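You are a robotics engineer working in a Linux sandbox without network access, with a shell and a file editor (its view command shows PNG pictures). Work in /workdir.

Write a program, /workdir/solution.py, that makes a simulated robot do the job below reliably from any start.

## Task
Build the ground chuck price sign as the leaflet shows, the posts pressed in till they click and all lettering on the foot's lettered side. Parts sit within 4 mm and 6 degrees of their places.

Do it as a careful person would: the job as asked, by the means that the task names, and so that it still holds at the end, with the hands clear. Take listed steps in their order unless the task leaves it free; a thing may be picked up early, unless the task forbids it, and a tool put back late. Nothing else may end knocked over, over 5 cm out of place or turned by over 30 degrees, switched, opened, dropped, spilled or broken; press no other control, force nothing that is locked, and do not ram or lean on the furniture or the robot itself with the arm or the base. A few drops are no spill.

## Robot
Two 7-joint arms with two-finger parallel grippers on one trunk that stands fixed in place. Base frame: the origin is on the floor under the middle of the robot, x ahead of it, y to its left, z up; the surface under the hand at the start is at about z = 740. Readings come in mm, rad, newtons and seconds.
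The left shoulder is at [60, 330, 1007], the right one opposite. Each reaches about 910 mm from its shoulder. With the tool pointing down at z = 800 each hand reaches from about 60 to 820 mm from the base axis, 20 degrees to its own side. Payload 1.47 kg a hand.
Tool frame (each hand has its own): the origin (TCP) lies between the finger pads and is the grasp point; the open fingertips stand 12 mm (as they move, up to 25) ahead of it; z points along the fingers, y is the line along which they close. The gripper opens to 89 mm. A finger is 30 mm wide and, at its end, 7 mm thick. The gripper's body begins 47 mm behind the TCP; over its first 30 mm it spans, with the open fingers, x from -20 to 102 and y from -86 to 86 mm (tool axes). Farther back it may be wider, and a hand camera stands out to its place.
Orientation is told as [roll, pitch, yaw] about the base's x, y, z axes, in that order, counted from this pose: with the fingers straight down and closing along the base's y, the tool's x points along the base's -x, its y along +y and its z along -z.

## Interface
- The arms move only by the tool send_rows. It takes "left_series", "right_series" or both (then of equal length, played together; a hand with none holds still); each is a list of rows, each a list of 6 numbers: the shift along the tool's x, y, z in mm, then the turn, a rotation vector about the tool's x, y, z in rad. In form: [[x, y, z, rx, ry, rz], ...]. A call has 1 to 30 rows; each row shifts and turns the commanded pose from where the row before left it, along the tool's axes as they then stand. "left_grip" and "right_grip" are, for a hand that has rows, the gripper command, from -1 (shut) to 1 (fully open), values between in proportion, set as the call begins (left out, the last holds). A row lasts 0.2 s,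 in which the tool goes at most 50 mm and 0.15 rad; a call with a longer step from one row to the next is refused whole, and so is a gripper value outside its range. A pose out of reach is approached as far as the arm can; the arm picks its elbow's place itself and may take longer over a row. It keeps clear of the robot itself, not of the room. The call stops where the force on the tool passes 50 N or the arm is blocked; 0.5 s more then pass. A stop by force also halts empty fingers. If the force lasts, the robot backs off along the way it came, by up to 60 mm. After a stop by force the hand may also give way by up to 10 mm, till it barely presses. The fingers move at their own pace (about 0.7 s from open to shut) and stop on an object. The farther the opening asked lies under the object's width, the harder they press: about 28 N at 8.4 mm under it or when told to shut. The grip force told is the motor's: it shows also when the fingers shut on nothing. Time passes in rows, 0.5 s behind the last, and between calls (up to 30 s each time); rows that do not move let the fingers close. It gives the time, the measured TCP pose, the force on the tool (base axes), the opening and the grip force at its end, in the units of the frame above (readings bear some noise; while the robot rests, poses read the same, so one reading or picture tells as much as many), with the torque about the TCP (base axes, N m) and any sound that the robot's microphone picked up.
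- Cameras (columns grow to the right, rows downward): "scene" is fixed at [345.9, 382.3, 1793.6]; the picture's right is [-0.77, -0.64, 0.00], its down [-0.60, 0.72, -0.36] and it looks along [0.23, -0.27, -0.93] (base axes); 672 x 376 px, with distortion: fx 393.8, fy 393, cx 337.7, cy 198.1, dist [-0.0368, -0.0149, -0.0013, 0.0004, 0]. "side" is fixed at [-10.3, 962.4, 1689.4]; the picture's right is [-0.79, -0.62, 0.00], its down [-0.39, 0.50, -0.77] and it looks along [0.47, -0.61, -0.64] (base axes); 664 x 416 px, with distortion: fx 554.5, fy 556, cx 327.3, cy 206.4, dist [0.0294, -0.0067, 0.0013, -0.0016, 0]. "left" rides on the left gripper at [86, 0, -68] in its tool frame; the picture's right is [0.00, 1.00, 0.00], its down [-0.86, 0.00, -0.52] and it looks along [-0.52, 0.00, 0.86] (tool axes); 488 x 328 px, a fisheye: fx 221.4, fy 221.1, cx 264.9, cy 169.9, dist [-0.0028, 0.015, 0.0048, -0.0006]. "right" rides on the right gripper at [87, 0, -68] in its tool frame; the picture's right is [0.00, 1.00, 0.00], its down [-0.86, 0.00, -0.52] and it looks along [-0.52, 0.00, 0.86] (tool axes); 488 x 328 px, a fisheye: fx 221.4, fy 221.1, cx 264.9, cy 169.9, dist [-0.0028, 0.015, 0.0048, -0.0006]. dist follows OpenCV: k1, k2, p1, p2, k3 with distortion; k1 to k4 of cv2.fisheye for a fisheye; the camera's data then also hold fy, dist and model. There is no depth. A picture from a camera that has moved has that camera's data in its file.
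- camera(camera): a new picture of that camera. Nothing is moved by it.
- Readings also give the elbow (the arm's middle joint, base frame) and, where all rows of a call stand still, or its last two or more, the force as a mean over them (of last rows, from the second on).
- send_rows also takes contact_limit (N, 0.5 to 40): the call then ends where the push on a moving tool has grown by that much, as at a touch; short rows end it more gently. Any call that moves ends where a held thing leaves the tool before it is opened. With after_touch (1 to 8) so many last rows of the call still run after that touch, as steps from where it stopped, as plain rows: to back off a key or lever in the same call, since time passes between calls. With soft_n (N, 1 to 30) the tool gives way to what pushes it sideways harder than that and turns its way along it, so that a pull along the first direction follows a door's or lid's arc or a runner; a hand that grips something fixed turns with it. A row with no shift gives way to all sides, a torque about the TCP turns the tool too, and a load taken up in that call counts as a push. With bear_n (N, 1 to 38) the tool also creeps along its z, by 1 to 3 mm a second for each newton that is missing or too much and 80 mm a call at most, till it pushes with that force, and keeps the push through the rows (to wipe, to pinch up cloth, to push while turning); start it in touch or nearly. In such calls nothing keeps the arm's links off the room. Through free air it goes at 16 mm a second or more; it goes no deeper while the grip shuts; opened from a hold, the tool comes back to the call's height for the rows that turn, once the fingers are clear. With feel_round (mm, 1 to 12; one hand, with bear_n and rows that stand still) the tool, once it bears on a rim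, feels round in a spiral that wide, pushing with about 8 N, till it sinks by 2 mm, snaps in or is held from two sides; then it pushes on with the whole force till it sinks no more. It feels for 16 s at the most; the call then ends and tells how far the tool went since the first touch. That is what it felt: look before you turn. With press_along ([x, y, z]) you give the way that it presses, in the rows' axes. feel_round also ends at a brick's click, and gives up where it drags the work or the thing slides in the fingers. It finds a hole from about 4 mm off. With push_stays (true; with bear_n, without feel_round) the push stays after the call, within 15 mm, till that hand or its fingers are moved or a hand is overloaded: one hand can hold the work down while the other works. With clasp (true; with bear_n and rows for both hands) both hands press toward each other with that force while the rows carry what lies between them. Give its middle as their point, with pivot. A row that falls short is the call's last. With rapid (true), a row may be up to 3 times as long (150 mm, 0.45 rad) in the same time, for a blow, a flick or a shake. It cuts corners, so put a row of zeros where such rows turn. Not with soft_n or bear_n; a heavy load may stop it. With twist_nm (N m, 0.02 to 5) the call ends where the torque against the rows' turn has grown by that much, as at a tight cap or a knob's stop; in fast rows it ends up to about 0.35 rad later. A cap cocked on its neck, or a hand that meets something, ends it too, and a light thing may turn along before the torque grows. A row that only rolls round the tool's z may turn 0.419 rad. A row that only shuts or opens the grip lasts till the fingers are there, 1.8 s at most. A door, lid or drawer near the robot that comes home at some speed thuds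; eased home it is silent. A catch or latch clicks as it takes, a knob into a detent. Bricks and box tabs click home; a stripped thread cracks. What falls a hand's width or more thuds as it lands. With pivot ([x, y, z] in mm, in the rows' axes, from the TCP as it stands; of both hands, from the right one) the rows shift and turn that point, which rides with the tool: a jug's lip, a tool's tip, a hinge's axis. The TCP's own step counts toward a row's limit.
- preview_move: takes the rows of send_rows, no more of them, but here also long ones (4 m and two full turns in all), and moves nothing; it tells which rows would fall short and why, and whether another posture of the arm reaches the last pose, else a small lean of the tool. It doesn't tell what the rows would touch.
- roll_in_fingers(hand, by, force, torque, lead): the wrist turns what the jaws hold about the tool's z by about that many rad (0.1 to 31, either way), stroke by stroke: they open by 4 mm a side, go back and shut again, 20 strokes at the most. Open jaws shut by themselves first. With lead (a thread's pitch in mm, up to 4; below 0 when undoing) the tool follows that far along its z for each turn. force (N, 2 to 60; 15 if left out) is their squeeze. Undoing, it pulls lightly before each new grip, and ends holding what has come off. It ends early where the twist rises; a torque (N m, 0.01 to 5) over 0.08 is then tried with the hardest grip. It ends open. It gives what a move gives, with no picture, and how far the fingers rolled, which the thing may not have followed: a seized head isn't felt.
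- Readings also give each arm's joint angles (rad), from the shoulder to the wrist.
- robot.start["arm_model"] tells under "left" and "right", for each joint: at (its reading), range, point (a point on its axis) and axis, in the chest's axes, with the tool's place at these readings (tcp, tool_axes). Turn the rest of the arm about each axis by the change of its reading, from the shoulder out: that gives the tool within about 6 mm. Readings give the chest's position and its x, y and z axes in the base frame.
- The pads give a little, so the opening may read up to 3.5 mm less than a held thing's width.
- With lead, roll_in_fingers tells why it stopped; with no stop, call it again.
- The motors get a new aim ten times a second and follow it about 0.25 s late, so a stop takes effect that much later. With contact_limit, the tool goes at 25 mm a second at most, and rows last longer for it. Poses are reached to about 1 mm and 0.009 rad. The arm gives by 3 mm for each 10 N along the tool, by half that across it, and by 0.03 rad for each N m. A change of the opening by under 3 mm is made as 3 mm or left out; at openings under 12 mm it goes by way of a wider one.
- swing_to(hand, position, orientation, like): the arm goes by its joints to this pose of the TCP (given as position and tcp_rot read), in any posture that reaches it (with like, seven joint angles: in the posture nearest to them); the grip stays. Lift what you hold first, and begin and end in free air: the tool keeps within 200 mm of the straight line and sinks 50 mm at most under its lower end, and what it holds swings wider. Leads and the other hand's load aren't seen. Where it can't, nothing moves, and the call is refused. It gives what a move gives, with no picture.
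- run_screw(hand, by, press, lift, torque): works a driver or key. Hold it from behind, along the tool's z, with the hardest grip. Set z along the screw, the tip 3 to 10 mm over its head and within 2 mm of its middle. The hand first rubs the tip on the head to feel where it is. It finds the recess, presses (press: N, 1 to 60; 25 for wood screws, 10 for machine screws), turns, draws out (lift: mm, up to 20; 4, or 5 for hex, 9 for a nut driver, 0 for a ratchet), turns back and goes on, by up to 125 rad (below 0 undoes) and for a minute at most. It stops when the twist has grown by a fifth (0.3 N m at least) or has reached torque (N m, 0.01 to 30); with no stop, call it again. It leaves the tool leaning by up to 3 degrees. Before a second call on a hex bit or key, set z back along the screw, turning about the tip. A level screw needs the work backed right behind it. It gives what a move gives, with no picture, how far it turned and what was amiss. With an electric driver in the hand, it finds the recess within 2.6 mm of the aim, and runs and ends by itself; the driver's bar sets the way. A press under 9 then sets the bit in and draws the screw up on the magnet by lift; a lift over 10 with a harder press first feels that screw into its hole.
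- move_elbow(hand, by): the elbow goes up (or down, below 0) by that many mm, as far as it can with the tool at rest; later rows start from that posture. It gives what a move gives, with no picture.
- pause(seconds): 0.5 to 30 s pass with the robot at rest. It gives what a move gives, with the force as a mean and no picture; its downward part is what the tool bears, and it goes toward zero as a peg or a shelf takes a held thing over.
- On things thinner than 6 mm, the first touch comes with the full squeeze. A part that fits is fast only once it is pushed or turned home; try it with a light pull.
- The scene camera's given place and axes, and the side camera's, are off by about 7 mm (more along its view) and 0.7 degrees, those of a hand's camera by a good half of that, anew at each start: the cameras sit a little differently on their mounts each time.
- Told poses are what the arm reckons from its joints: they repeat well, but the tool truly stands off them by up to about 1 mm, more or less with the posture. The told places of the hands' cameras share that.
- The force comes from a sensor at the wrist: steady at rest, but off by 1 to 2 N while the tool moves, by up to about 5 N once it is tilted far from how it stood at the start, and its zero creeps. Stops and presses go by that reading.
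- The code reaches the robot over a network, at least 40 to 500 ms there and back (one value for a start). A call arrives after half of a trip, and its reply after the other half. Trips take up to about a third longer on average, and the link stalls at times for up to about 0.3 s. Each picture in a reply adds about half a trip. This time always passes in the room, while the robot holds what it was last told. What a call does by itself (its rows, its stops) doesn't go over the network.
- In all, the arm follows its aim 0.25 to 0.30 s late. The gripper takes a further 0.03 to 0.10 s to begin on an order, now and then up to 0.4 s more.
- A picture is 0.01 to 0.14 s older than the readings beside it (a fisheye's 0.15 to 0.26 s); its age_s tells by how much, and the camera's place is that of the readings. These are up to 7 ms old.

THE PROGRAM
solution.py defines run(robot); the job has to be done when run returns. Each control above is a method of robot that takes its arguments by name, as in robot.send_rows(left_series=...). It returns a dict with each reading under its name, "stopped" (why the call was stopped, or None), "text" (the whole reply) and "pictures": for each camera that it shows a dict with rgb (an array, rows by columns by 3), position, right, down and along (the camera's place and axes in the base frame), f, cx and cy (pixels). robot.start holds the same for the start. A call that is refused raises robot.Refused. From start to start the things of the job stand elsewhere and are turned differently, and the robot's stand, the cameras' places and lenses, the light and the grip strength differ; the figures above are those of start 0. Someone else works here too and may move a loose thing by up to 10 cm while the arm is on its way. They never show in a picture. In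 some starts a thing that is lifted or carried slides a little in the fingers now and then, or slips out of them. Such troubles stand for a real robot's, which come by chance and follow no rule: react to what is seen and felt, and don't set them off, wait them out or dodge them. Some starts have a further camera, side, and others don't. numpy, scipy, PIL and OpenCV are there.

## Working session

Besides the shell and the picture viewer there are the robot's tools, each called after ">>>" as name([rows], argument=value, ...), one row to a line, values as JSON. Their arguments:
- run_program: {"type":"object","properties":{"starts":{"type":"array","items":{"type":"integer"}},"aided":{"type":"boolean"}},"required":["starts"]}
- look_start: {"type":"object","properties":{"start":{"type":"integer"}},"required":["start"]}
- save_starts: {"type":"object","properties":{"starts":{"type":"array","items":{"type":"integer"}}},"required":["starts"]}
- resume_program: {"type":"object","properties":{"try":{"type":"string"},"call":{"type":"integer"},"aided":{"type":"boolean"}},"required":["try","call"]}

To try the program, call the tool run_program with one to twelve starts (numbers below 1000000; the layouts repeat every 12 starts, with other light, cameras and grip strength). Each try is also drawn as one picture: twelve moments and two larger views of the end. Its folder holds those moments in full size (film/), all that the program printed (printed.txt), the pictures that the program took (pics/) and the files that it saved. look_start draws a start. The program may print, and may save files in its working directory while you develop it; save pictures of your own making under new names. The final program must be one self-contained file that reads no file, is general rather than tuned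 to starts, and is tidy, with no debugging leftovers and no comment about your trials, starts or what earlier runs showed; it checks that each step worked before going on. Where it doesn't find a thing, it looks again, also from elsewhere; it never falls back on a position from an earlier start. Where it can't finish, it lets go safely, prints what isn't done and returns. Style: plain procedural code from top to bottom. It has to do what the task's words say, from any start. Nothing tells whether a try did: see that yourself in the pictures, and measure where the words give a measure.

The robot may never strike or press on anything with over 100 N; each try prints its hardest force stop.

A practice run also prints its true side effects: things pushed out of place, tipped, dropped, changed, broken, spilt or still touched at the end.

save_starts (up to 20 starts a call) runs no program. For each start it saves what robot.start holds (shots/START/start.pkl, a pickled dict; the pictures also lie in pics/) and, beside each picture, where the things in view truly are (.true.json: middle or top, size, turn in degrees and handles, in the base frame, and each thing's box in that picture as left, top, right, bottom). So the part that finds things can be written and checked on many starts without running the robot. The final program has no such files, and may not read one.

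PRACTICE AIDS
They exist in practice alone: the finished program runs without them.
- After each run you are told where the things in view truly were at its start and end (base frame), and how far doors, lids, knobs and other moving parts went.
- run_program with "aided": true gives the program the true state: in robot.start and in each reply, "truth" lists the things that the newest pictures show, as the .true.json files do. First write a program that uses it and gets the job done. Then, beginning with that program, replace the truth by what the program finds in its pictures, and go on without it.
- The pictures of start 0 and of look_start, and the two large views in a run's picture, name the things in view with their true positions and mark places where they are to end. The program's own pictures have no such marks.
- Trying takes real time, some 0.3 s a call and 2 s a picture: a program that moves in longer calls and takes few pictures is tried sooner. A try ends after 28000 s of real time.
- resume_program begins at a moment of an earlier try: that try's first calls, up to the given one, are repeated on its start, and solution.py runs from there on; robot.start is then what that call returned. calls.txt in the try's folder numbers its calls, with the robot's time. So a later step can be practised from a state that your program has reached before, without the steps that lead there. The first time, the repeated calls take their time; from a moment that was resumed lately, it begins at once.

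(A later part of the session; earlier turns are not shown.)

```bash
cd /workdir && cat src/a_geometry.py src/b_shapes.py src/c_camera.py
```

```text
"""Builds the ground chuck price sign with two arms and their hand cameras.

Lengths are in mm, angles in rad, poses are 4 x 4 matrices in the base frame. A part's own frame has
X along its width, Y through its thickness and Z up from its lower end; its lettering faces -Y.
"""
from itertools import chain, product
from types import SimpleNamespace as Record

import cv2
import numpy as np
from numpy.linalg import inv, norm
from scipy import ndimage
from scipy.sparse import csgraph
from scipy.spatial.transform import Rotation

HANDS = ('left', 'right')
OTHER = {'left': 'right', 'right': 'left'}
TABLE = 740.0
OPEN = 88.8
X, Y, Z = np.eye(3)

S = Record()  # what the robot knows at present; filled in by begin()


class Setback(Exception):
    """A step did not work out and has to be tried anew."""


# ---------------------------------------------------------------- poses and boxes

def pose(at=(0, 0, 0), turn=(0, 0, 0)):
    """Poses from places and rotation vectors."""
    at, turn = np.broadcast_arrays(np.asarray(at, float), np.asarray(turn, float))
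    T = np.zeros((at.size // 3, 4, 4))
    T[:, :3, :3] = Rotation.from_rotvec(np.array(turn).reshape(-1, 3)).as_matrix()
    T[:, :3, 3] = at.reshape(-1, 3)
    T[:, 3, 3] = 1
    return T.reshape(at.shape[:-1] + (4, 4))


def axes_pose(at, x, y, z):
    T = np.eye(4)
    T[:3] = np.c_[x, y, z, at]
    return T


def put(T, points):
    return points @ T[..., :3, :3].swapaxes(-1, -2) + T[..., None, :3, 3]


def step_between(A, B):
    """The shift and turn, in A's axes, that lead from A to B."""
    D = inv(A) @ B
    return np.r_[D[:3, 3], Rotation.from_matrix(D[:3, :3]).as_rotvec()]


def unit(v):
    return v / np.maximum(norm(v, axis=-1, keepdims=True), 1e-9)


FACING_AWAY = pose(turn=np.pi * Z)
POINTING_DOWN = pose(turn=np.pi * Y)


def box(x, y, z):
    """A box from a width or a span per axis: its pose, then a row of half sizes and a rounding radius."""
    spans = np.array([(-s / 2, s / 2) if np.isscalar(s) else s for s in (x, y, z)], float)
    return np.vstack([pose(spans.mean(1)), np.r_[np.ptp(spans, axis=1) / 2, 0]])


def rods(a, b, radius):
    """Rounded boxes along the stretches from a to b."""
    z = unit(b - a)
    x = unit(np.cross(z, [0.31, 0.57, 0.76]))
    out = np.zeros(a.shape[:-1] + (5, 4))
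    out[..., :3, :] = np.stack([x, np.cross(z, x), z, (a + b) / 2], -1)
    out[..., 3, 3] = 1
    out[..., 4, 2] = norm(b - a, axis=-1) / 2
    out[..., 4, 3] = radius
    return out


def placed(T, boxes):
    frames = T[..., None, :, :] @ boxes[..., :4, :]
    return np.concatenate([frames, np.broadcast_to(boxes[..., 4:, :], frames.shape[:-2] + (1, 4))], -2)


def corners(boxes):
    signs = np.array(list(product((-1, 1), repeat=3)))
    return put(boxes[:, :4], signs * boxes[:, None, 4, :3]).reshape(-1, 3)


def distance_to(points, boxes):
    """Distances from points to boxes, with the boxes on the last axis; negative inside."""
    local = np.einsum('...mi,mij->...mj', points[..., None, :] - boxes[:, :3, 3], boxes[:, :3, :3])
    over = abs(local) - boxes[:, 4, :3]
    return norm(np.maximum(over, 0), axis=-1) + np.minimum(over.max(-1), 0) - boxes[:, 4, 3]


def gaps(a, b):
    """The widest separation of each pair of boxes along their 15 separating axes."""
    R = a[:, :3, :3].swapaxes(1, 2) @ b[:, :3, :3]
    d = np.einsum('ni,nij->nj', b[:, :3, 3] - a[:, :3, 3], a[:, :3, :3])
    own, theirs = np.broadcast_to(np.eye(3), R.shape), R.swapaxes(1, 2)
    crossed = np.cross(own[:, :, None], theirs[:, None]).reshape(-1, 9, 3)
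    axes = np.concatenate([own, theirs, unit(crossed + 1e-6)], 1)
    apart = abs(axes @ d[..., None]) - abs(axes) @ a[:, 4, :3, None] - abs(axes @ R) @ b[:, 4, :3, None]
    return apart.max((1, 2)) - a[:, 4, 3] - b[:, 4, 3]


def clearance(moving, fixed, most=30.0):
    """For each set of moving boxes, how far it stays from the fixed ones, up to `most`."""
    sets = moving.reshape((-1,) + moving.shape[-3:])
    out = np.full(len(sets), float(most))
    for first in range(0, len(sets) if len(fixed) else 0, 200):
        some = sets[first:first + 200]
        radius = norm(some[..., 4, :3], axis=-1) + some[..., 4, 3]
        n, k, m = np.nonzero(distance_to(some[..., :3, 3], fixed) - radius[..., None] < most)
        if len(n):
            np.minimum.at(out, first + n, gaps(some[n, k], fixed[m]))
    return out.reshape(moving.shape[:-3])


def blocked(eye, points, boxes, pad=0.0):
    """Which points have one of the boxes between them and the eye."""
    half = (boxes[:, 4, :3] + boxes[:, 4, 3:] + pad)[..., None]
    to_box = boxes[:, :3, :3].swapaxes(1, 2)
    start = to_box @ (eye - boxes[:, :3, 3])[..., None]
    way = to_box @ (points - eye).T + 1e-9
    t0, t1 = (-half - start) / way, (half - start) / way
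    enter, leave = np.minimum(t0, t1).max(1), np.maximum(t0, t1).min(1)
    return ((enter < leave) & (enter > 0) & (enter < 1)).any(0)


# ---------------------------------------------------------------- shapes of the parts and of the hand

def edge_rows(points, along, face_a, face_b, widths, is_rim=False):
    return [np.r_[p, along, face_a, face_b, widths, is_rim] for p in points]


def spread(half, step=4.0):
    """Places along an edge that keep off its corners."""
    return np.linspace(2 - half, half - 2, int(2 * half / step)) if half >= step else np.zeros(1)


def box_edges(boxes, outlined):
    """Points on the outer edges of the outlined boxes, with each edge's direction and its two faces."""
    rows = []
    for b, a, su, sv in product(outlined, range(3), (-1, 1), (-1, 1)):
        u, v, half = (a + 1) % 3, (a + 2) % 3, b[4, :3]
        along, face_u, face_v = b[:3, a], su * b[:3, u], sv * b[:3, v]
        points = b[:3, 3] + half[u] * face_u + half[v] * face_v + spread(half[a], max(4, half[a] / 14))[:, None] * along
        beside = points + 0.2 * np.array([face_u + face_v, face_u - face_v, face_v - face_u])[:, None]
        if half[a] > 2.7:
            free = distance_to(beside, boxes).min((0, 2)) > 0
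            rows += edge_rows(points[free], along, face_u, face_v, 2 * half[[v, u]])
    return rows


def rim_edges(x, z, width, depth):
    """Points on the rim of a pocket that opens upward."""
    rows = []
    for (out, along, reach, length), side in product(((X, Y, width, depth), (Y, X, depth, width)), (-1, 1)):
        points = [x, 0, z] + side * out * reach / 2 + spread(length / 2)[:, None] * along
        rows += edge_rows(points, along, Z, -side * out, (50, 50), True)
    return rows


def post_edges(half_groove, plug):
    """Points on the rims of the grooves up a post's narrow sides, and round the top of its black plug."""
    rows = []
    for x, y in product((-1, 1), repeat=2):
        rows += edge_rows([12 * x, half_groove * y, 0] + np.arange(plug + 4, 158, 8)[:, None] * Z, Z, x * X, -y * Y, (50, 50), True)
        rows += edge_rows([0, 9 * y, plug] + x * np.arange(1, 11, 3)[:, None] * X, X, y * Y, Z, (50, 50), True)
        rows += edge_rows([12 * x, 0, plug] + y * np.array([[5], [7]]) * Y, Y, x * X, Z, (50, 50), True)
    return rows


def oval_edges(width, height, middle, thickness):
    rows = []
    for a, side in product(np.radians(np.arange(-70, 251, 8)), (-1, 1)):
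        point = [width / 2 * np.cos(a), side * thickness / 2, middle + height / 2 * np.sin(a)]
        out = unit(np.array([height * np.cos(a), 0, width * np.sin(a)]))
        rows += edge_rows([point], np.cross(Y, out), side * Y, out, (height, thickness))
    return rows


def shape(colours, boxes, more_edges=(), outlined=slice(None), text=None):
    """A kind of thing. Its first box is its body; `text` spans its lettering as (half width, Z from, Z to)."""
    boxes = np.array(boxes)
    ends = corners(boxes)
    edges = np.array(box_edges(boxes, boxes[outlined]) + list(more_edges))
    return Record(colours=colours, boxes=boxes, edges=edges, text=text, middle=(ends.min(0) + ends.max(0)) / 2,
                  size=np.ptp(ends, axis=0))


SOCKETS = (-115, 115)
SLOTS = {'$': -78, '3': -39, '.': 0, '9': 39, '8': 78}
SHAPES = {
    'foot': shape(['black'], [box(270.6, 32, (12, 36)), box(280, 100, (0, 12))],
                  [row for x in SOCKETS for row in rim_edges(x, 34, 24.6, 18.6)], text=(65, 18, 30)),
    'post': shape(['grey', 'white', 'black'], [box(24, 18, (0, 161))], post_edges(3.4, 22)),
    'rail': shape(['black'], [box(204, 18, (0, 22)), box(218, 6, (3, 22))],
                  [row for x in SLOTS.values() for row in rim_edges(x, 20, 30.6, 6.6)], text=(55, 6, 16)),
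    'tile': shape(['yellow'], [box(36, 12, (12, 64)), box(30, 6, (0, 12))], text=(15, 15, 61)),
    'panel': shape(['red'], [box(218, 6, (0, 52))], text=(90, 17, 37)),
    'bar': shape(['black'], [box(264, 27, (0, 20)), box(37, 18.6, (20, 30))], rim_edges(0, 28, 20.6, 6.6)),
    'flag': shape(['orange'], [box(60, 6, (15.5, 50.5)), box(20, 6, (0, 11)), box(98, 6, (26, 40)), box(16, 6, (11, 55))],
                  oval_edges(104, 44, 33, 6), slice(1, 2), text=(36, 26, 39)),
    'spare panel': shape(['blue'], [box(218, 6, (0, 52))]),
    'tile holder': shape(['grey'], [box(260, 50, (0, 20))]),
    'post holder': shape(['grey'], [box(260, 50, (0, 28))]),
    'panel holder': shape(['grey'], [box(250, 50, (0, 16))]),
    'flag holder': shape(['grey'], [box(120, 50, (0, 20))]),
    'leaflet': shape(['white'], [box(420, 193, (0, 4)), *placed(pose(-96 * Y, -0.47 * X), box(420, (0, 2), (0, 297))[None])],
                     outlined=slice(1)),
}
# Where a part can be gripped: a block of it, and the axes along which the fingers may close on that block.
GRIP_BLOCKS = {
    'post': [(box(24, 18, (0, 161)), (0, 1))],
    'rail': [(box(204, 18, (0, 22)), (1, 2))],
    'tile': [(box(36, 12, (12, 64)), (0, 1)), (box(26, 12, (0, 64)), (2,))],
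    'panel': [(box(218, 6, (0, 52)), (1, 2))],
    'bar': [(box(264, 27, (0, 20)), (1,)), (box(26, 27, (0, 30)), (2,))],
    'flag': [(box(64, 6, (13, 53)), (1,)), (box(20, 6, (0, 55)), (2,))],
}
ROOM = np.array([box((150, 1100), 1800, (640, TABLE)), box((1010, 1100), 1800, (TABLE, 1600)),
                 box((-200, 150), 860, (640, 1000)), box((-130, 0), 130, (1000, 1900))])
UNSEEN = box((250, 1010), 1600, (TABLE, TABLE + 180))[None]  # where things may stand before the table has been seen


def tip(gap):
    """How far the fingertips stand ahead of the TCP at this opening."""
    return np.sqrt(55 ** 2 - (gap / 2 - 9) ** 2) - 30


def hand_boxes(gap):
    """The gripper in its tool frame: the fingers first, then their links, the camera and the housing."""
    g, t = gap / 2, tip(gap)
    fingers = [box(width, (side * (g + inner), side * (g + outer)), (t - back, t - front))
               for width, inner, outer, back, front in ((31, 0, 7.5, 40, 0), (31, 0, 12, 40, 14), (38, 1, 25, 58, 29))
               for side in (-1, 1)]
    links = [box(38, (side * 2, side * (g + 42)), (-77, t - 47)) for side in (-1, 1)]
    return np.array(fingers + links + [box((20, 103), 56, (-100, -47)), box(78, 112, (-155, -76))])


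# ---------------------------------------------------------------- hand cameras and fitting shapes to their pictures

SIGHT = unit(np.array([-0.517, 0, 0.856]))
MOUNT = axes_pose([86.5, 0, -67.6], Y, np.cross(SIGHT, Y), SIGHT)


def project(view, points):
    """Pixels of points that are given in a fisheye camera's own axes."""
    off_axis = np.hypot(points[..., 0], points[..., 1]) + 1e-9
    angle = np.arctan2(off_axis, points[..., 2])
    scale = angle * np.polyval(view.lens, np.minimum(angle, 1.3) ** 2) / off_axis
    return points[..., :2] * scale[..., None] * view.focal + view.centre


def pixel_rays(view, pixels):
    flat = (pixels - view.centre) / view.focal
    angle = radius = norm(flat, axis=-1, keepdims=True) + 1e-9
    for _ in range(6):
        angle = radius / np.polyval(view.lens, angle ** 2)
    return np.concatenate([np.sin(angle) * flat / radius, np.cos(angle)], -1)


def in_picture(view, pixels):
    height, width = view.rgb.shape[:2]
    u, v = pixels[..., 0], pixels[..., 1]
    return (u > 5) & (u < width - 6) & (v > 5) & (v < height - 24) & (norm(pixels - view.centre, axis=-1) < 238)


def sample(picture, pixels):
    grid = pixels.reshape(len(pixels), -1, 2).astype(np.float32)
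    values = cv2.remap(picture, grid, None, cv2.INTER_LINEAR, borderMode=cv2.BORDER_REPLICATE)
    return values.reshape(pixels.shape[:-1] + picture.shape[2:])


def make_view(hand, picture, tool, robot_boxes):
    """A picture with all that is needed to measure in it. `slack` takes up the error of the told tool pose."""
    rgb = picture['rgb'].astype(np.float32) / 255
    return Record(hand=hand, rgb=rgb, light=rgb ** 2, tool=tool, slack=Record(T=np.eye(4)), robot=robot_boxes,
                  labels=None, focal=np.array([picture['f'], picture['fy']]), centre=np.array([picture['cx'], picture['cy']]),
                  lens=np.r_[picture['dist'][::-1], 1])


def camera_of(view):
    return view.tool @ view.slack.T @ S.mount[view.hand]


def thing(kind, T):
    return Record(kind=kind, shape=SHAPES[kind], T=T, home=T, sign=None, sided=False, quality=0.0, seen=0.0, tried=[])


def middle_of(item):
    return put(item.T, item.shape.middle)[0]


def boxes_of(things):
    return np.concatenate([np.zeros((0, 5, 4))] + [placed(t.T, t.shape.boxes) for t in things])


def nearest_edges(view, pixels, normals, reach):
    """How far along each normal the picture's nearest strong edge lies, and its contrast."""
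    steps = np.arange(-reach - 3, reach + 3.01, 0.5)
    across = np.arange(-2, 3)[:, None, None] * (normals[:, ::-1] * [1, -1])[:, None, None]
    profile = sample(view.light, pixels[:, None, None] + steps[:, None] * normals[:, None, None] + across).mean(1)
    slope, contrast = (norm(ndimage.gaussian_filter1d(p, 1.5, axis=1, order=1), axis=-1)
                       for p in (profile, 295 * np.sqrt(profile)))
    peak = (slope[:, 1:-1] >= slope[:, :-2]) & (slope[:, 1:-1] > slope[:, 2:]) & (abs(steps[1:-1]) <= reach)
    k = (np.sqrt(contrast[:, 1:-1]) * peak * np.exp(-0.5 * (steps[1:-1] / reach) ** 2)).argmax(1) + 1
    n = np.arange(len(pixels))
    before, at, after = slope[n, k - 1], slope[n, k], slope[n, k + 1]
    offset = steps[k] + np.clip(0.25 * (before - after) / np.minimum(before - 2 * at + after, -1e-6), -0.5, 0.5)
    return offset, contrast[n, k] * peak.any(1)


def visible_edges(view, item, screens):
    """The edge points of a thing that should show in a view: place, direction, and the span of a face beside
    the edge that is too narrow in the picture for its two edges to be told apart."""
    camera, edges = camera_of(view), item.shape.edges
    edges = edges[in_picture(view, project(view, put(inv(camera) @ item.T, edges[:, :3])))]
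    points, along, face_a, face_b, (width_a, width_b, is_rim) = *np.split(edges[:, :12], 4, 1), edges[:, 12:].T
    to_eye = (inv(item.T) @ camera)[:3, 3] - points
    lengthwise, front_a, front_b = ((unit(to_eye) * v).sum(1) for v in (along, face_a, face_b))
    least = 4.5 * norm(to_eye, axis=1) / view.focal[0]
    narrow_a, narrow_b = ((f > 0) & (f * w < least) for f, w in ((front_a, width_a), (front_b, width_b)))
    outline = (front_a > 0) != (front_b > 0)
    crease = (front_a > 0) & (front_b > 0) & ~narrow_a & ~narrow_b
    shown = np.where(is_rim, front_a > 0.45, outline | crease) & (abs(lengthwise) < 0.95)
    span = -(narrow_a * width_a)[:, None] * face_b - (narrow_b * width_b)[:, None] * face_a
    probes = put(item.T, points + np.where(is_rim[:, None], 2.4 * face_a, 0.4 * (face_a + face_b)))[shown]
    eye = camera[:3, 3]
    hidden = blocked(eye, probes, boxes_of([item])) | blocked(eye, probes, screens, 0.3)
    hidden |= blocked(eye, probes, view.robot, 2.0)
    return np.c_[points, along, span * (1 - is_rim[:, None])][shown][~hidden]


def edge_terms(view, to_camera, edges, reach):
    """Offsets between drawn and seen edges, their weights, and how they change as the points move in camera axes."""
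    points, R = put(to_camera, edges[:, :3]), to_camera[:3, :3]
    pixels = project(view, points)
    slopes = np.stack([project(view, points + 0.01 * axis) - pixels for axis in (X, Y, Z)], -1) / 0.01
    tangent = np.einsum('nij,nj->ni', slopes, edges[:, 3:6] @ R.T)
    normals = unit(tangent[:, ::-1] * [1, -1])
    pull = np.einsum('ni,nij->nj', normals, slopes)
    span = (pull @ R * edges[:, 6:9]).sum(1)
    offset, contrast = nearest_edges(view, pixels, normals, reach + 1)
    offset -= np.clip(offset, np.minimum(span, 0), np.maximum(span, 0))
    worth = np.minimum(1, 0.8 * norm(tangent, axis=1))
    strength = worth * np.clip(contrast / 8, 0, 1) ** 2
    return Record(offset=offset, points=points, pixels=pixels, pull=pull, worth=worth, match=strength * np.exp(-offset ** 2),
                  weight=2 * strength / (1 + (4 * offset / reach) ** 2) / (1 + span ** 2 / 2))


def motion_rows(T, terms):
    """How the offsets change as the frame whose pose in camera axes is T shifts and turns along its own axes."""
    pull = terms.pull @ T[:3, :3]
    return np.c_[pull, np.cross(put(inv(T), terms.points), pull)]


def screens_near(item, eyes, others):
    """Those boxes of other things that may stand between a thing and one of the eyes."""
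    boxes = boxes_of([t for t in others if t is not item])
    middle = np.broadcast_to(middle_of(item), (len(eyes), 3))
    sights = rods(middle, np.array(eyes), norm(item.shape.size) / 2)
    return boxes[clearance(boxes[:, None], sights) < 10] if len(boxes) else boxes


def fit(views, groups, others=(), reaches=(6, 4, 3, 2, 2), slack=(0, 0)):
    """Moves groups of things until their edges lie on the edges in the views, and notes how well each then fits.

    A group is (things, doubt): its things move as one, about the middle of the first, and `doubt` gives how far
    it may be off along and about that thing's axes. The views' poses may shift and turn by `slack`.
    """
    items = [t for things, _ in groups for t in things]
    eyes = [camera_of(v)[:3, 3] for v in views]
    screens = {id(t): screens_near(t, eyes, [o for o in others if all(o is not i for i in items)]) for t in items}
    slacks = {id(v.slack): v.slack for v in views}
    doubts = [d for _, d in groups] + [np.repeat(slack, 3) + 1e-5] * len(slacks)
    stiffness = 1 / np.concatenate(doubts).astype(float) ** 2
    moved = np.zeros(len(stiffness))
    for reach in reaches:
        H, g = np.diag(stiffness), -stiffness * moved
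        for k, (things, _) in enumerate(groups):
            pivot = things[0].T @ pose(things[0].shape.middle)
            for item in things:
                around = np.concatenate([screens[id(item)], boxes_of([t for t in items if t is not item])])
                found = expected = 0.0
                for view in views:
                    n = len(groups) + list(slacks).index(id(view.slack))
                    edges, from_base = visible_edges(view, item, around), inv(camera_of(view))
                    if len(edges) < 3:
                        continue
                    terms = edge_terms(view, from_base @ item.T, edges, reach)
                    J = np.c_[motion_rows(from_base @ pivot, terms), -motion_rows(inv(S.mount[view.hand]), terms)]
                    index = np.r_[6 * k:6 * k + 6, 6 * n:6 * n + 6]
                    H[np.ix_(index, index)] += J.T @ (J * terms.weight[:, None])
                    g[index] += J.T @ (terms.weight * terms.offset)
                    found, expected = found + terms.match.sum(), expected + terms.worth.sum()
                item.quality, item.seen = found / (expected + 3), expected
        change = np.linalg.solve(H, g)
        moved += change
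        for (things, _), d in zip(groups, change.reshape(-1, 6)):
            pivot = things[0].T @ pose(things[0].shape.middle)
            for item in things:
                item.T = pivot @ pose(d[:3], d[3:]) @ inv(pivot) @ item.T
        for give, d in zip(slacks.values(), change.reshape(-1, 6)[len(groups):]):
            give.T = give.T @ pose(d[:3], d[3:])


def finger_outline(gap):
    """Points and directions along the outline of the fingers, as their own camera sees it."""
    g, t = gap / 2, tip(gap) - 1.4
    lines = [([-14.8, g, t - 32], [-14.8, g, t - 3]), ([-11, g, t], [11, g, t]), ([14.8, g + 2.5, t], [14.8, g + 4.5, t]),
             ([15.3, g + 7.3, t - 10], [15.3, g + 7.3, t - 2]), ([15.3, g + 11.6, t - 25], [15.3, g + 11.6, t - 17])]
    lines = np.concatenate([np.array(lines) * [1, side, 1] for side in (-1, 1)])
    return np.array([np.r_[p, unit(b - a), 0, 0, 0] for a, b in lines
                     for p in np.linspace(a, b, max(2, int(norm(b - a) / 2.5)))])


def find_mount(views, gap):
    """Where a camera truly sits on its hand, from the outline of the fingers in several of its views."""
    blend = Record(**{**vars(views[0]), 'light': np.mean([v.light for v in views], 0)})
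    outline, stiffness, results = finger_outline(gap), 1 / np.repeat([5, 0.004], 3) ** 2, []
    for guess in product((-9, -3, 3, 9), repeat=3):
        mount = MOUNT @ pose(guess)
        for reach in (8, 6, 4, 3, 2, 2):
            terms = edge_terms(blend, inv(mount), outline, reach)
            J = -motion_rows(np.eye(4), terms)
            d = np.linalg.solve(np.diag(stiffness) + J.T @ (J * terms.weight[:, None]),
                                J.T @ (terms.weight * terms.offset) - stiffness * step_between(MOUNT, mount))
            mount = mount @ pose(d[:3], d[3:])
        results.append((terms.weight.mean(), mount))
    return max(results, key=lambda r: r[0])[1]
```

```bash
cd /workdir && cat src/d_finding.py
```

```text
# ---------------------------------------------------------------- finding things

COLOURS = ('table', 'black', 'grey', 'white', 'yellow', 'orange', 'red', 'blue', 'any')
CELL = 4.0
LAYERS = 18
WHOLE_TABLE = ((230, -680), (990, 760))
# How things may rest: a turn from upright, and a height over the table for those that stand in a holder.
UPRIGHT, ON_FACE, ON_SIDE, ON_HEAD = pose(turn=np.pi / 2 * np.array([0 * X, X, Y, 2 * Y]))
RESTS = {'tile': ((ON_FACE, 0), (UPRIGHT, 0), (UPRIGHT, 9), (ON_SIDE, 0), (ON_HEAD, 0)),
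         'flag': ((UPRIGHT, 9), (UPRIGHT, 0), (ON_FACE, 0)), 'panel': ((UPRIGHT, 8), (UPRIGHT, 0), (ON_FACE, 0)),
         'rail': ((UPRIGHT, 0), (ON_FACE, 0), (ON_HEAD, 0)), 'bar': ((UPRIGHT, 0), (ON_FACE, 0)),
         'post': ((ON_FACE, 0), (ON_SIDE, 0)), 'spare panel': ((UPRIGHT, 8),)}
BEHIND_LEAFLET = box(430, (-100, 250), (0, 300))[None]  # the space whose colours come from the leaflet's drawings
ON_TABLE = (4, 4, 0.01, 1e-4, 1e-4, 0.1)
ANYHOW = (3, 3, 3, 0.1, 0.1, 0.1)


def bits(colours):
    return sum(1 << COLOURS.index(c) for c in colours)


def log_colours(view):
    return np.log(cv2.GaussianBlur(view.rgb, (0, 0), 0.7) + 0.02)


def table_colour(views):
    """The bare table's colour in one camera, as the commonest colour where the table lies."""
    points = np.array(list(product(range(300, 800, 20), range(-500, 500, 20), [TABLE])))
    values = []
    for view in views:
        pixels = project(view, put(inv(camera_of(view)), points))
        values.append(sample(log_colours(view), pixels[in_picture(view, pixels)]))
    return np.median(np.concatenate(values), 0)


def labels_of(view):
    """For each pixel the colours it may be, as bits; none where the robot is in the way."""
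    if view.labels is None:
        r, g, b = np.moveaxis(log_colours(view) - S.table_colour[view.hand], -1, 0)
        warm, cool = r - g, b - g
        plain = (abs(warm + 0.15) < 0.2) & (cool > 0.15) & (cool < 0.45)
        tests = [(abs(warm) < 0.085) & (abs(cool) < 0.15) & (r > -0.75), (r < -0.68) & (abs(warm) < 0.35) & (cool > -0.25),
                 plain & (r > -1.15) & (r < 0.1), plain & (r > -0.15), (cool < -0.3) & (warm < 0.06),
                 (warm > 0.16) & (warm < 0.68) & (cool < -0.1), (warm > 0.5) & (cool > -0.3), warm < -0.45, r > -np.inf]
        height, width = r.shape
        pixels = np.mgrid[1.5:width:4, 1.5:height:4].T
        camera = camera_of(view)
        far = put(camera, 900 * pixel_rays(view, pixels.reshape(-1, 2)))
        free = in_picture(view, pixels) & ~blocked(camera[:3, 3], far, view.robot, 2.0).reshape(pixels.shape[:2])
        free = np.kron(free, np.ones((4, 4), int))[:height, :width]
        view.labels = (sum(test << k for k, test in enumerate(np.array(tests, int))) * free).astype(np.uint16)
    return view.labels


def labels_at(view, points):
    camera = camera_of(view)
    local = put(inv(camera).astype(np.float32), points)
    u, v = np.moveaxis(np.rint(project(view, local)).astype(int), -1, 0)
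    labels = labels_of(view)
    return labels[v.clip(0, labels.shape[0] - 1), u.clip(0, labels.shape[1] - 1)] * (norm(local, axis=-1) < 750)


def scan(views, zone):
    """What each view shows at each cell of the space just over a zone of the table."""
    xs, ys = (np.arange(low, high, CELL) for low, high in zip(*zone))
    cells = np.stack(np.meshgrid(xs, ys, TABLE + CELL * (np.arange(LAYERS) + 0.5), indexing='ij'), -1).astype(np.float32)
    return Record(views=views, cells=cells, labels=np.array([labels_at(view, cells) for view in views]))


def evidence(space, colours, known):
    """How well the views agree that a cell is filled with these colours, leaving out what known things explain."""
    def count(mask):
        return (space.labels & mask > 0).sum(0, dtype=np.float32)
    votes = (count(bits(colours)) - 1.5 * count(bits(['table']))) / np.maximum(count(bits(['any'])), 2)
    for item in known:
        near = norm(space.cells[:, :, 0] - middle_of(item), axis=-1) < 0.65 * norm(item.shape.size)
        boxes, blur = (placed(item.T, BEHIND_LEAFLET), 30) if item.kind == 'leaflet' else (boxes_of([item]), 4)
        votes[near] *= distance_to(space.cells[near], boxes).min(-1) > blur * bool(set(item.shape.colours) & set(colours))
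    return votes.clip(-0.3, 1)


def resting(kind, rest, height):
    """The pose of a thing that rests at this height with its middle over the origin."""
    T = rest @ pose(-SHAPES[kind].middle)
    return pose([0, 0, height - put(T, corners(SHAPES[kind].boxes))[:, 2].min()]) @ T


def template(kind, T):
    """Points just within each of a resting thing's four sides, and points just outside them.
    Of a post only the top counts, as its sides mirror the table."""
    boxes = placed(T, SHAPES[kind].boxes)
    low, high = corners(boxes).min(0), corners(boxes).max(0)
    high[2] = min(high[2], TABLE + (CELL if kind == 'leaflet' else CELL * LAYERS))
    inside, outside = [], []
    for out in (X, -X, Y, -Y):
        points = np.random.default_rng(0).uniform(low, high, (1500, 3))
        points += (max(low @ out, high @ out) - 2.9 - points @ out)[:, None] * out
        near_top = distance_to(points + 4 * Z, boxes).min(1) > 0
        points = points[(distance_to(points, boxes).min(1) < 0) & (near_top | (kind != 'post'))][:28]
        inside, outside = inside + list(points), outside + list(points + 9 * out)
    return np.array(inside), np.array(outside)


def guesses(space, votes, kind, T, most=4):
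    """The likeliest places and turns for a thing in a given resting pose, each with a score."""
    seeds = np.argwhere(ndimage.maximum_filter(votes[:, :, :12].max(-1) > 0.45, 3))
    if not len(seeds):
        return []
    seeds = seeds[::1 + len(seeds) // 8000]
    margin = int(norm(SHAPES[kind].size) / 2 / CELL) + 5
    padded = np.pad(votes, ((margin, margin), (margin, margin), (0, 0)))
    strides = np.array([padded.shape[1] * LAYERS, LAYERS, 1])
    first = (seeds + margin) @ strides[:2]
    turns = pose(turn=np.arange(0, np.pi, 8 / SHAPES[kind].size.max())[:, None] * Z)
    inside, outside = template(kind, T)
    weights = np.r_[np.full(len(inside), 1 / len(inside)), np.full(len(outside), -0.6 / len(outside))]
    offsets = np.floor((put(turns, np.r_[inside, outside]) - TABLE * Z) / CELL + [0.5, 0.5, 0]).astype(int) @ strides
    scores = np.array([padded.ravel()[first[:, None] + o] @ weights.astype(np.float32) for o in offsets])
    out = []
    for _ in range(most):
        turn, seed = np.unravel_index(scores.argmax(), scores.shape)
        if scores[turn, seed] > 0.2:
            out.append((scores[turn, seed], thing(kind, pose(space.cells[(*seeds[seed], 0)] * [1, 1, 0]) @ turns[turn] @ T)))
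        scores[:, norm(seeds - seeds[seed], axis=1) * CELL < 25] = 0
    return out


def surface_shows(colours, views, item, local, others):
    """For each sight of a point on a thing's surface, whether it has one of these colours."""
    points = put(item.T, np.array(local))
    screens = np.concatenate([boxes_of([item]), screens_near(item, [camera_of(v)[:3, 3] for v in views], others)])
    labels = np.concatenate([labels_at(v, points[~blocked(camera_of(v)[:3, 3], points, screens)]) for v in views])
    return labels[labels > 0] & bits(colours) > 0


def colour_share(views, item, others):
    """How much of a thing in view has the right colour. A post mirrors what is near: it is told by its one black end."""
    if item.kind == 'post':
        ring = [(side * x, end * y) for x, y in ((6, 9.3), (12.3, 6.5)) for side, end in product((-1, 1), repeat=2)]
        plug, head = (surface_shows(['black'], views, item, [(x, y, z + up) for x, y in ring for up in (4, 11, 18)], others)
                      for z in (0, 139))
        return np.r_[plug, [1] * 3].mean() * np.r_[~head, [1] * 3].mean()
    body = item.shape.boxes[0]
    local = np.array([p for p in product((-1, -0.7, -0.25, 0.25, 0.7, 1), repeat=3) if np.sum(np.abs(p) == 1) == 1])
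    right = surface_shows(item.shape.colours, views, item, put(body[:4], local * body[4, :3] + 0.3 * np.trunc(local)), others)
    return right.sum() / (len(right) + 1)


def best_views(views, item, most=5):
    middle = middle_of(item)
    showing = [v for v in views if in_picture(v, project(v, put(inv(camera_of(v)), middle)))[0]]
    ends = corners(boxes_of([item])[:1])
    return sorted(showing, key=lambda v: norm(camera_of(v)[:3, 3] - middle)
                  * (1 + blocked(camera_of(v)[:3, 3], ends, v.robot).mean()))[:most]


def in_own_axes(item, doubt, frame=UPRIGHT):
    """A doubt along and about a frame's axes, told in the thing's axes."""
    return np.sqrt(((item.T[:3, :3].T @ frame[:3, :3]) ** 2 @ np.reshape(doubt, (2, 3)).T ** 2).T.ravel())


def about_middle(item, motion):
    """A thing's pose after a motion that is given in the base's axes, about the thing's middle."""
    middle = pose(middle_of(item))
    return middle @ motion @ inv(middle) @ item.T


def stands_raised(item):
    return item.T[2, 2] > 0.99 and TABLE + 6 < item.T[2, 3] < TABLE + 11


def holder_under(item, kind):
    return thing(kind, pose([*item.T[:2, 3], TABLE], np.arctan2(item.T[1, 0], item.T[0, 0]) * Z))


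def best_fit(views, candidates, others, doubt, reaches=(5, 3, 2, 2), frame=UPRIGHT):
    """Fits each candidate on its own and returns the one that matches the views best; in doubt, the first."""
    for item in candidates:
        around = list(others) + ([holder_under(item, 'tile holder')] if stands_raised(item) else [])
        fit(views, [([item], in_own_axes(item, doubt, frame))], around, reaches)
        item.quality *= min(1, 0.3 + colour_share(views, item, around))
    return max(candidates, key=lambda t: (t.quality * (1.06 if t is candidates[0] else 1) - 0.25) * (t.seen + 10))


def has_room(item, known):
    """Whether a thing keeps out of the known things; only a holder may have something in it."""
    solid = [k for k in known if ('holder' in k.kind) == ('holder' in item.kind) or 'foot' in (k.kind, item.kind)]
    return clearance(boxes_of([item]), boxes_of(solid)) > -2.5


def askew_rests(kind):
    """How a fallen part may lie: on top of something, or with an edge or an end on it."""
    size = SHAPES[kind].size
    tilts = [a * X for a in np.radians([15, 35, 55, 72, 108, 125, 145, 165])]
    rests = [(pose(turn=turn), height) for turn in tilts for height in (0, 12)]
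    rests += [(pose(turn=side * np.arctan(rise / size[0]) * Y) @ ON_FACE, height)
              for side, rise, height in product((-1, 1), (12, 22, 34), (0, 12))]
    rests += [(pose(turn=side * np.arctan(rise / size[2]) * X) @ ON_FACE, 0)
              for side, rise in product((-1, 1), (14, 28)) if size[2] > 100]
    return rests + [(rest, height) for rest in (ON_FACE, ON_SIDE) for height in (0, 12, 20, 36)]


def find(space, kinds, known, least=0.45, askew=False):
    """The best match in a scanned space for one of these kinds of thing, or None."""
    votes = evidence(space, SHAPES[kinds[0]].colours, known)
    found = [(score, item, (kind, n)) for kind in kinds
             for n, (rest, height) in enumerate(askew_rests(kind) if askew else RESTS.get(kind, [(UPRIGHT, 0)]))
             for score, item in guesses(space, votes, kind, resting(kind, rest, TABLE + height))]
    found.sort(key=lambda guess: -guess[0])
    matches = []
    while found and len(matches) < (5 if askew else 1):
        top, leader, _ = found[0]
        here = [norm(middle_of(item) - middle_of(leader)) < 45 for _, item, _ in found]
        best_per_rest = {}
        for (score, item, rest), near in zip(found, here):
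            if near and score > 0.6 * top:
                best_per_rest.setdefault(rest, item)
        rivals = list(best_per_rest.values())[:14]
        rivals += [thing(t.kind, about_middle(t, FACING_AWAY)) for t in rivals if abs(t.T[2, 2]) < 0.99]
        found = [guess for guess, near in zip(found, here) if not near]
        best = best_fit(best_views(space.views, leader), rivals, known, ANYHOW if askew else ON_TABLE)
        if best.quality > least and has_room(best, known):
            matches.append((best.quality + top, best))
    return max(matches, key=lambda match: match[0], default=(0, None))[1]


def posts_in(holder, views, known):
    """The posts that stand in a holder, the likeliest first."""
    posts = [thing('post', holder.T @ pose([x, 0, 8])) for x in range(-112, 113, 4)]
    for post in posts:
        fit(best_views(views, post, 4), [([post], (1.5, 0.1, 0.1, 1e-3, 1e-3, 1e-3))], known, (2, 2))
    posts.sort(key=lambda t: -t.quality)
    return [t for k, t in enumerate(posts) if all(norm(middle_of(t) - middle_of(o)) > 30 for o in posts[:k])]


def true_up_mounts(views, item):
    """Turns each camera about the fingers until all its views agree on where a thing lies on the table."""
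    shared = {hand: Record(T=np.eye(4)) for hand in HANDS}
    for view in views:
        view.slack = shared[view.hand]
    fit(views, [([item], in_own_axes(item, ON_TABLE))], reaches=(5, 4, 3, 3, 2, 2), slack=(0.2, 0.005))
    for hand in HANDS:
        S.mount[hand] = shared[hand].T @ S.mount[hand]
    for view in views:
        view.slack = Record(T=np.eye(4))
```

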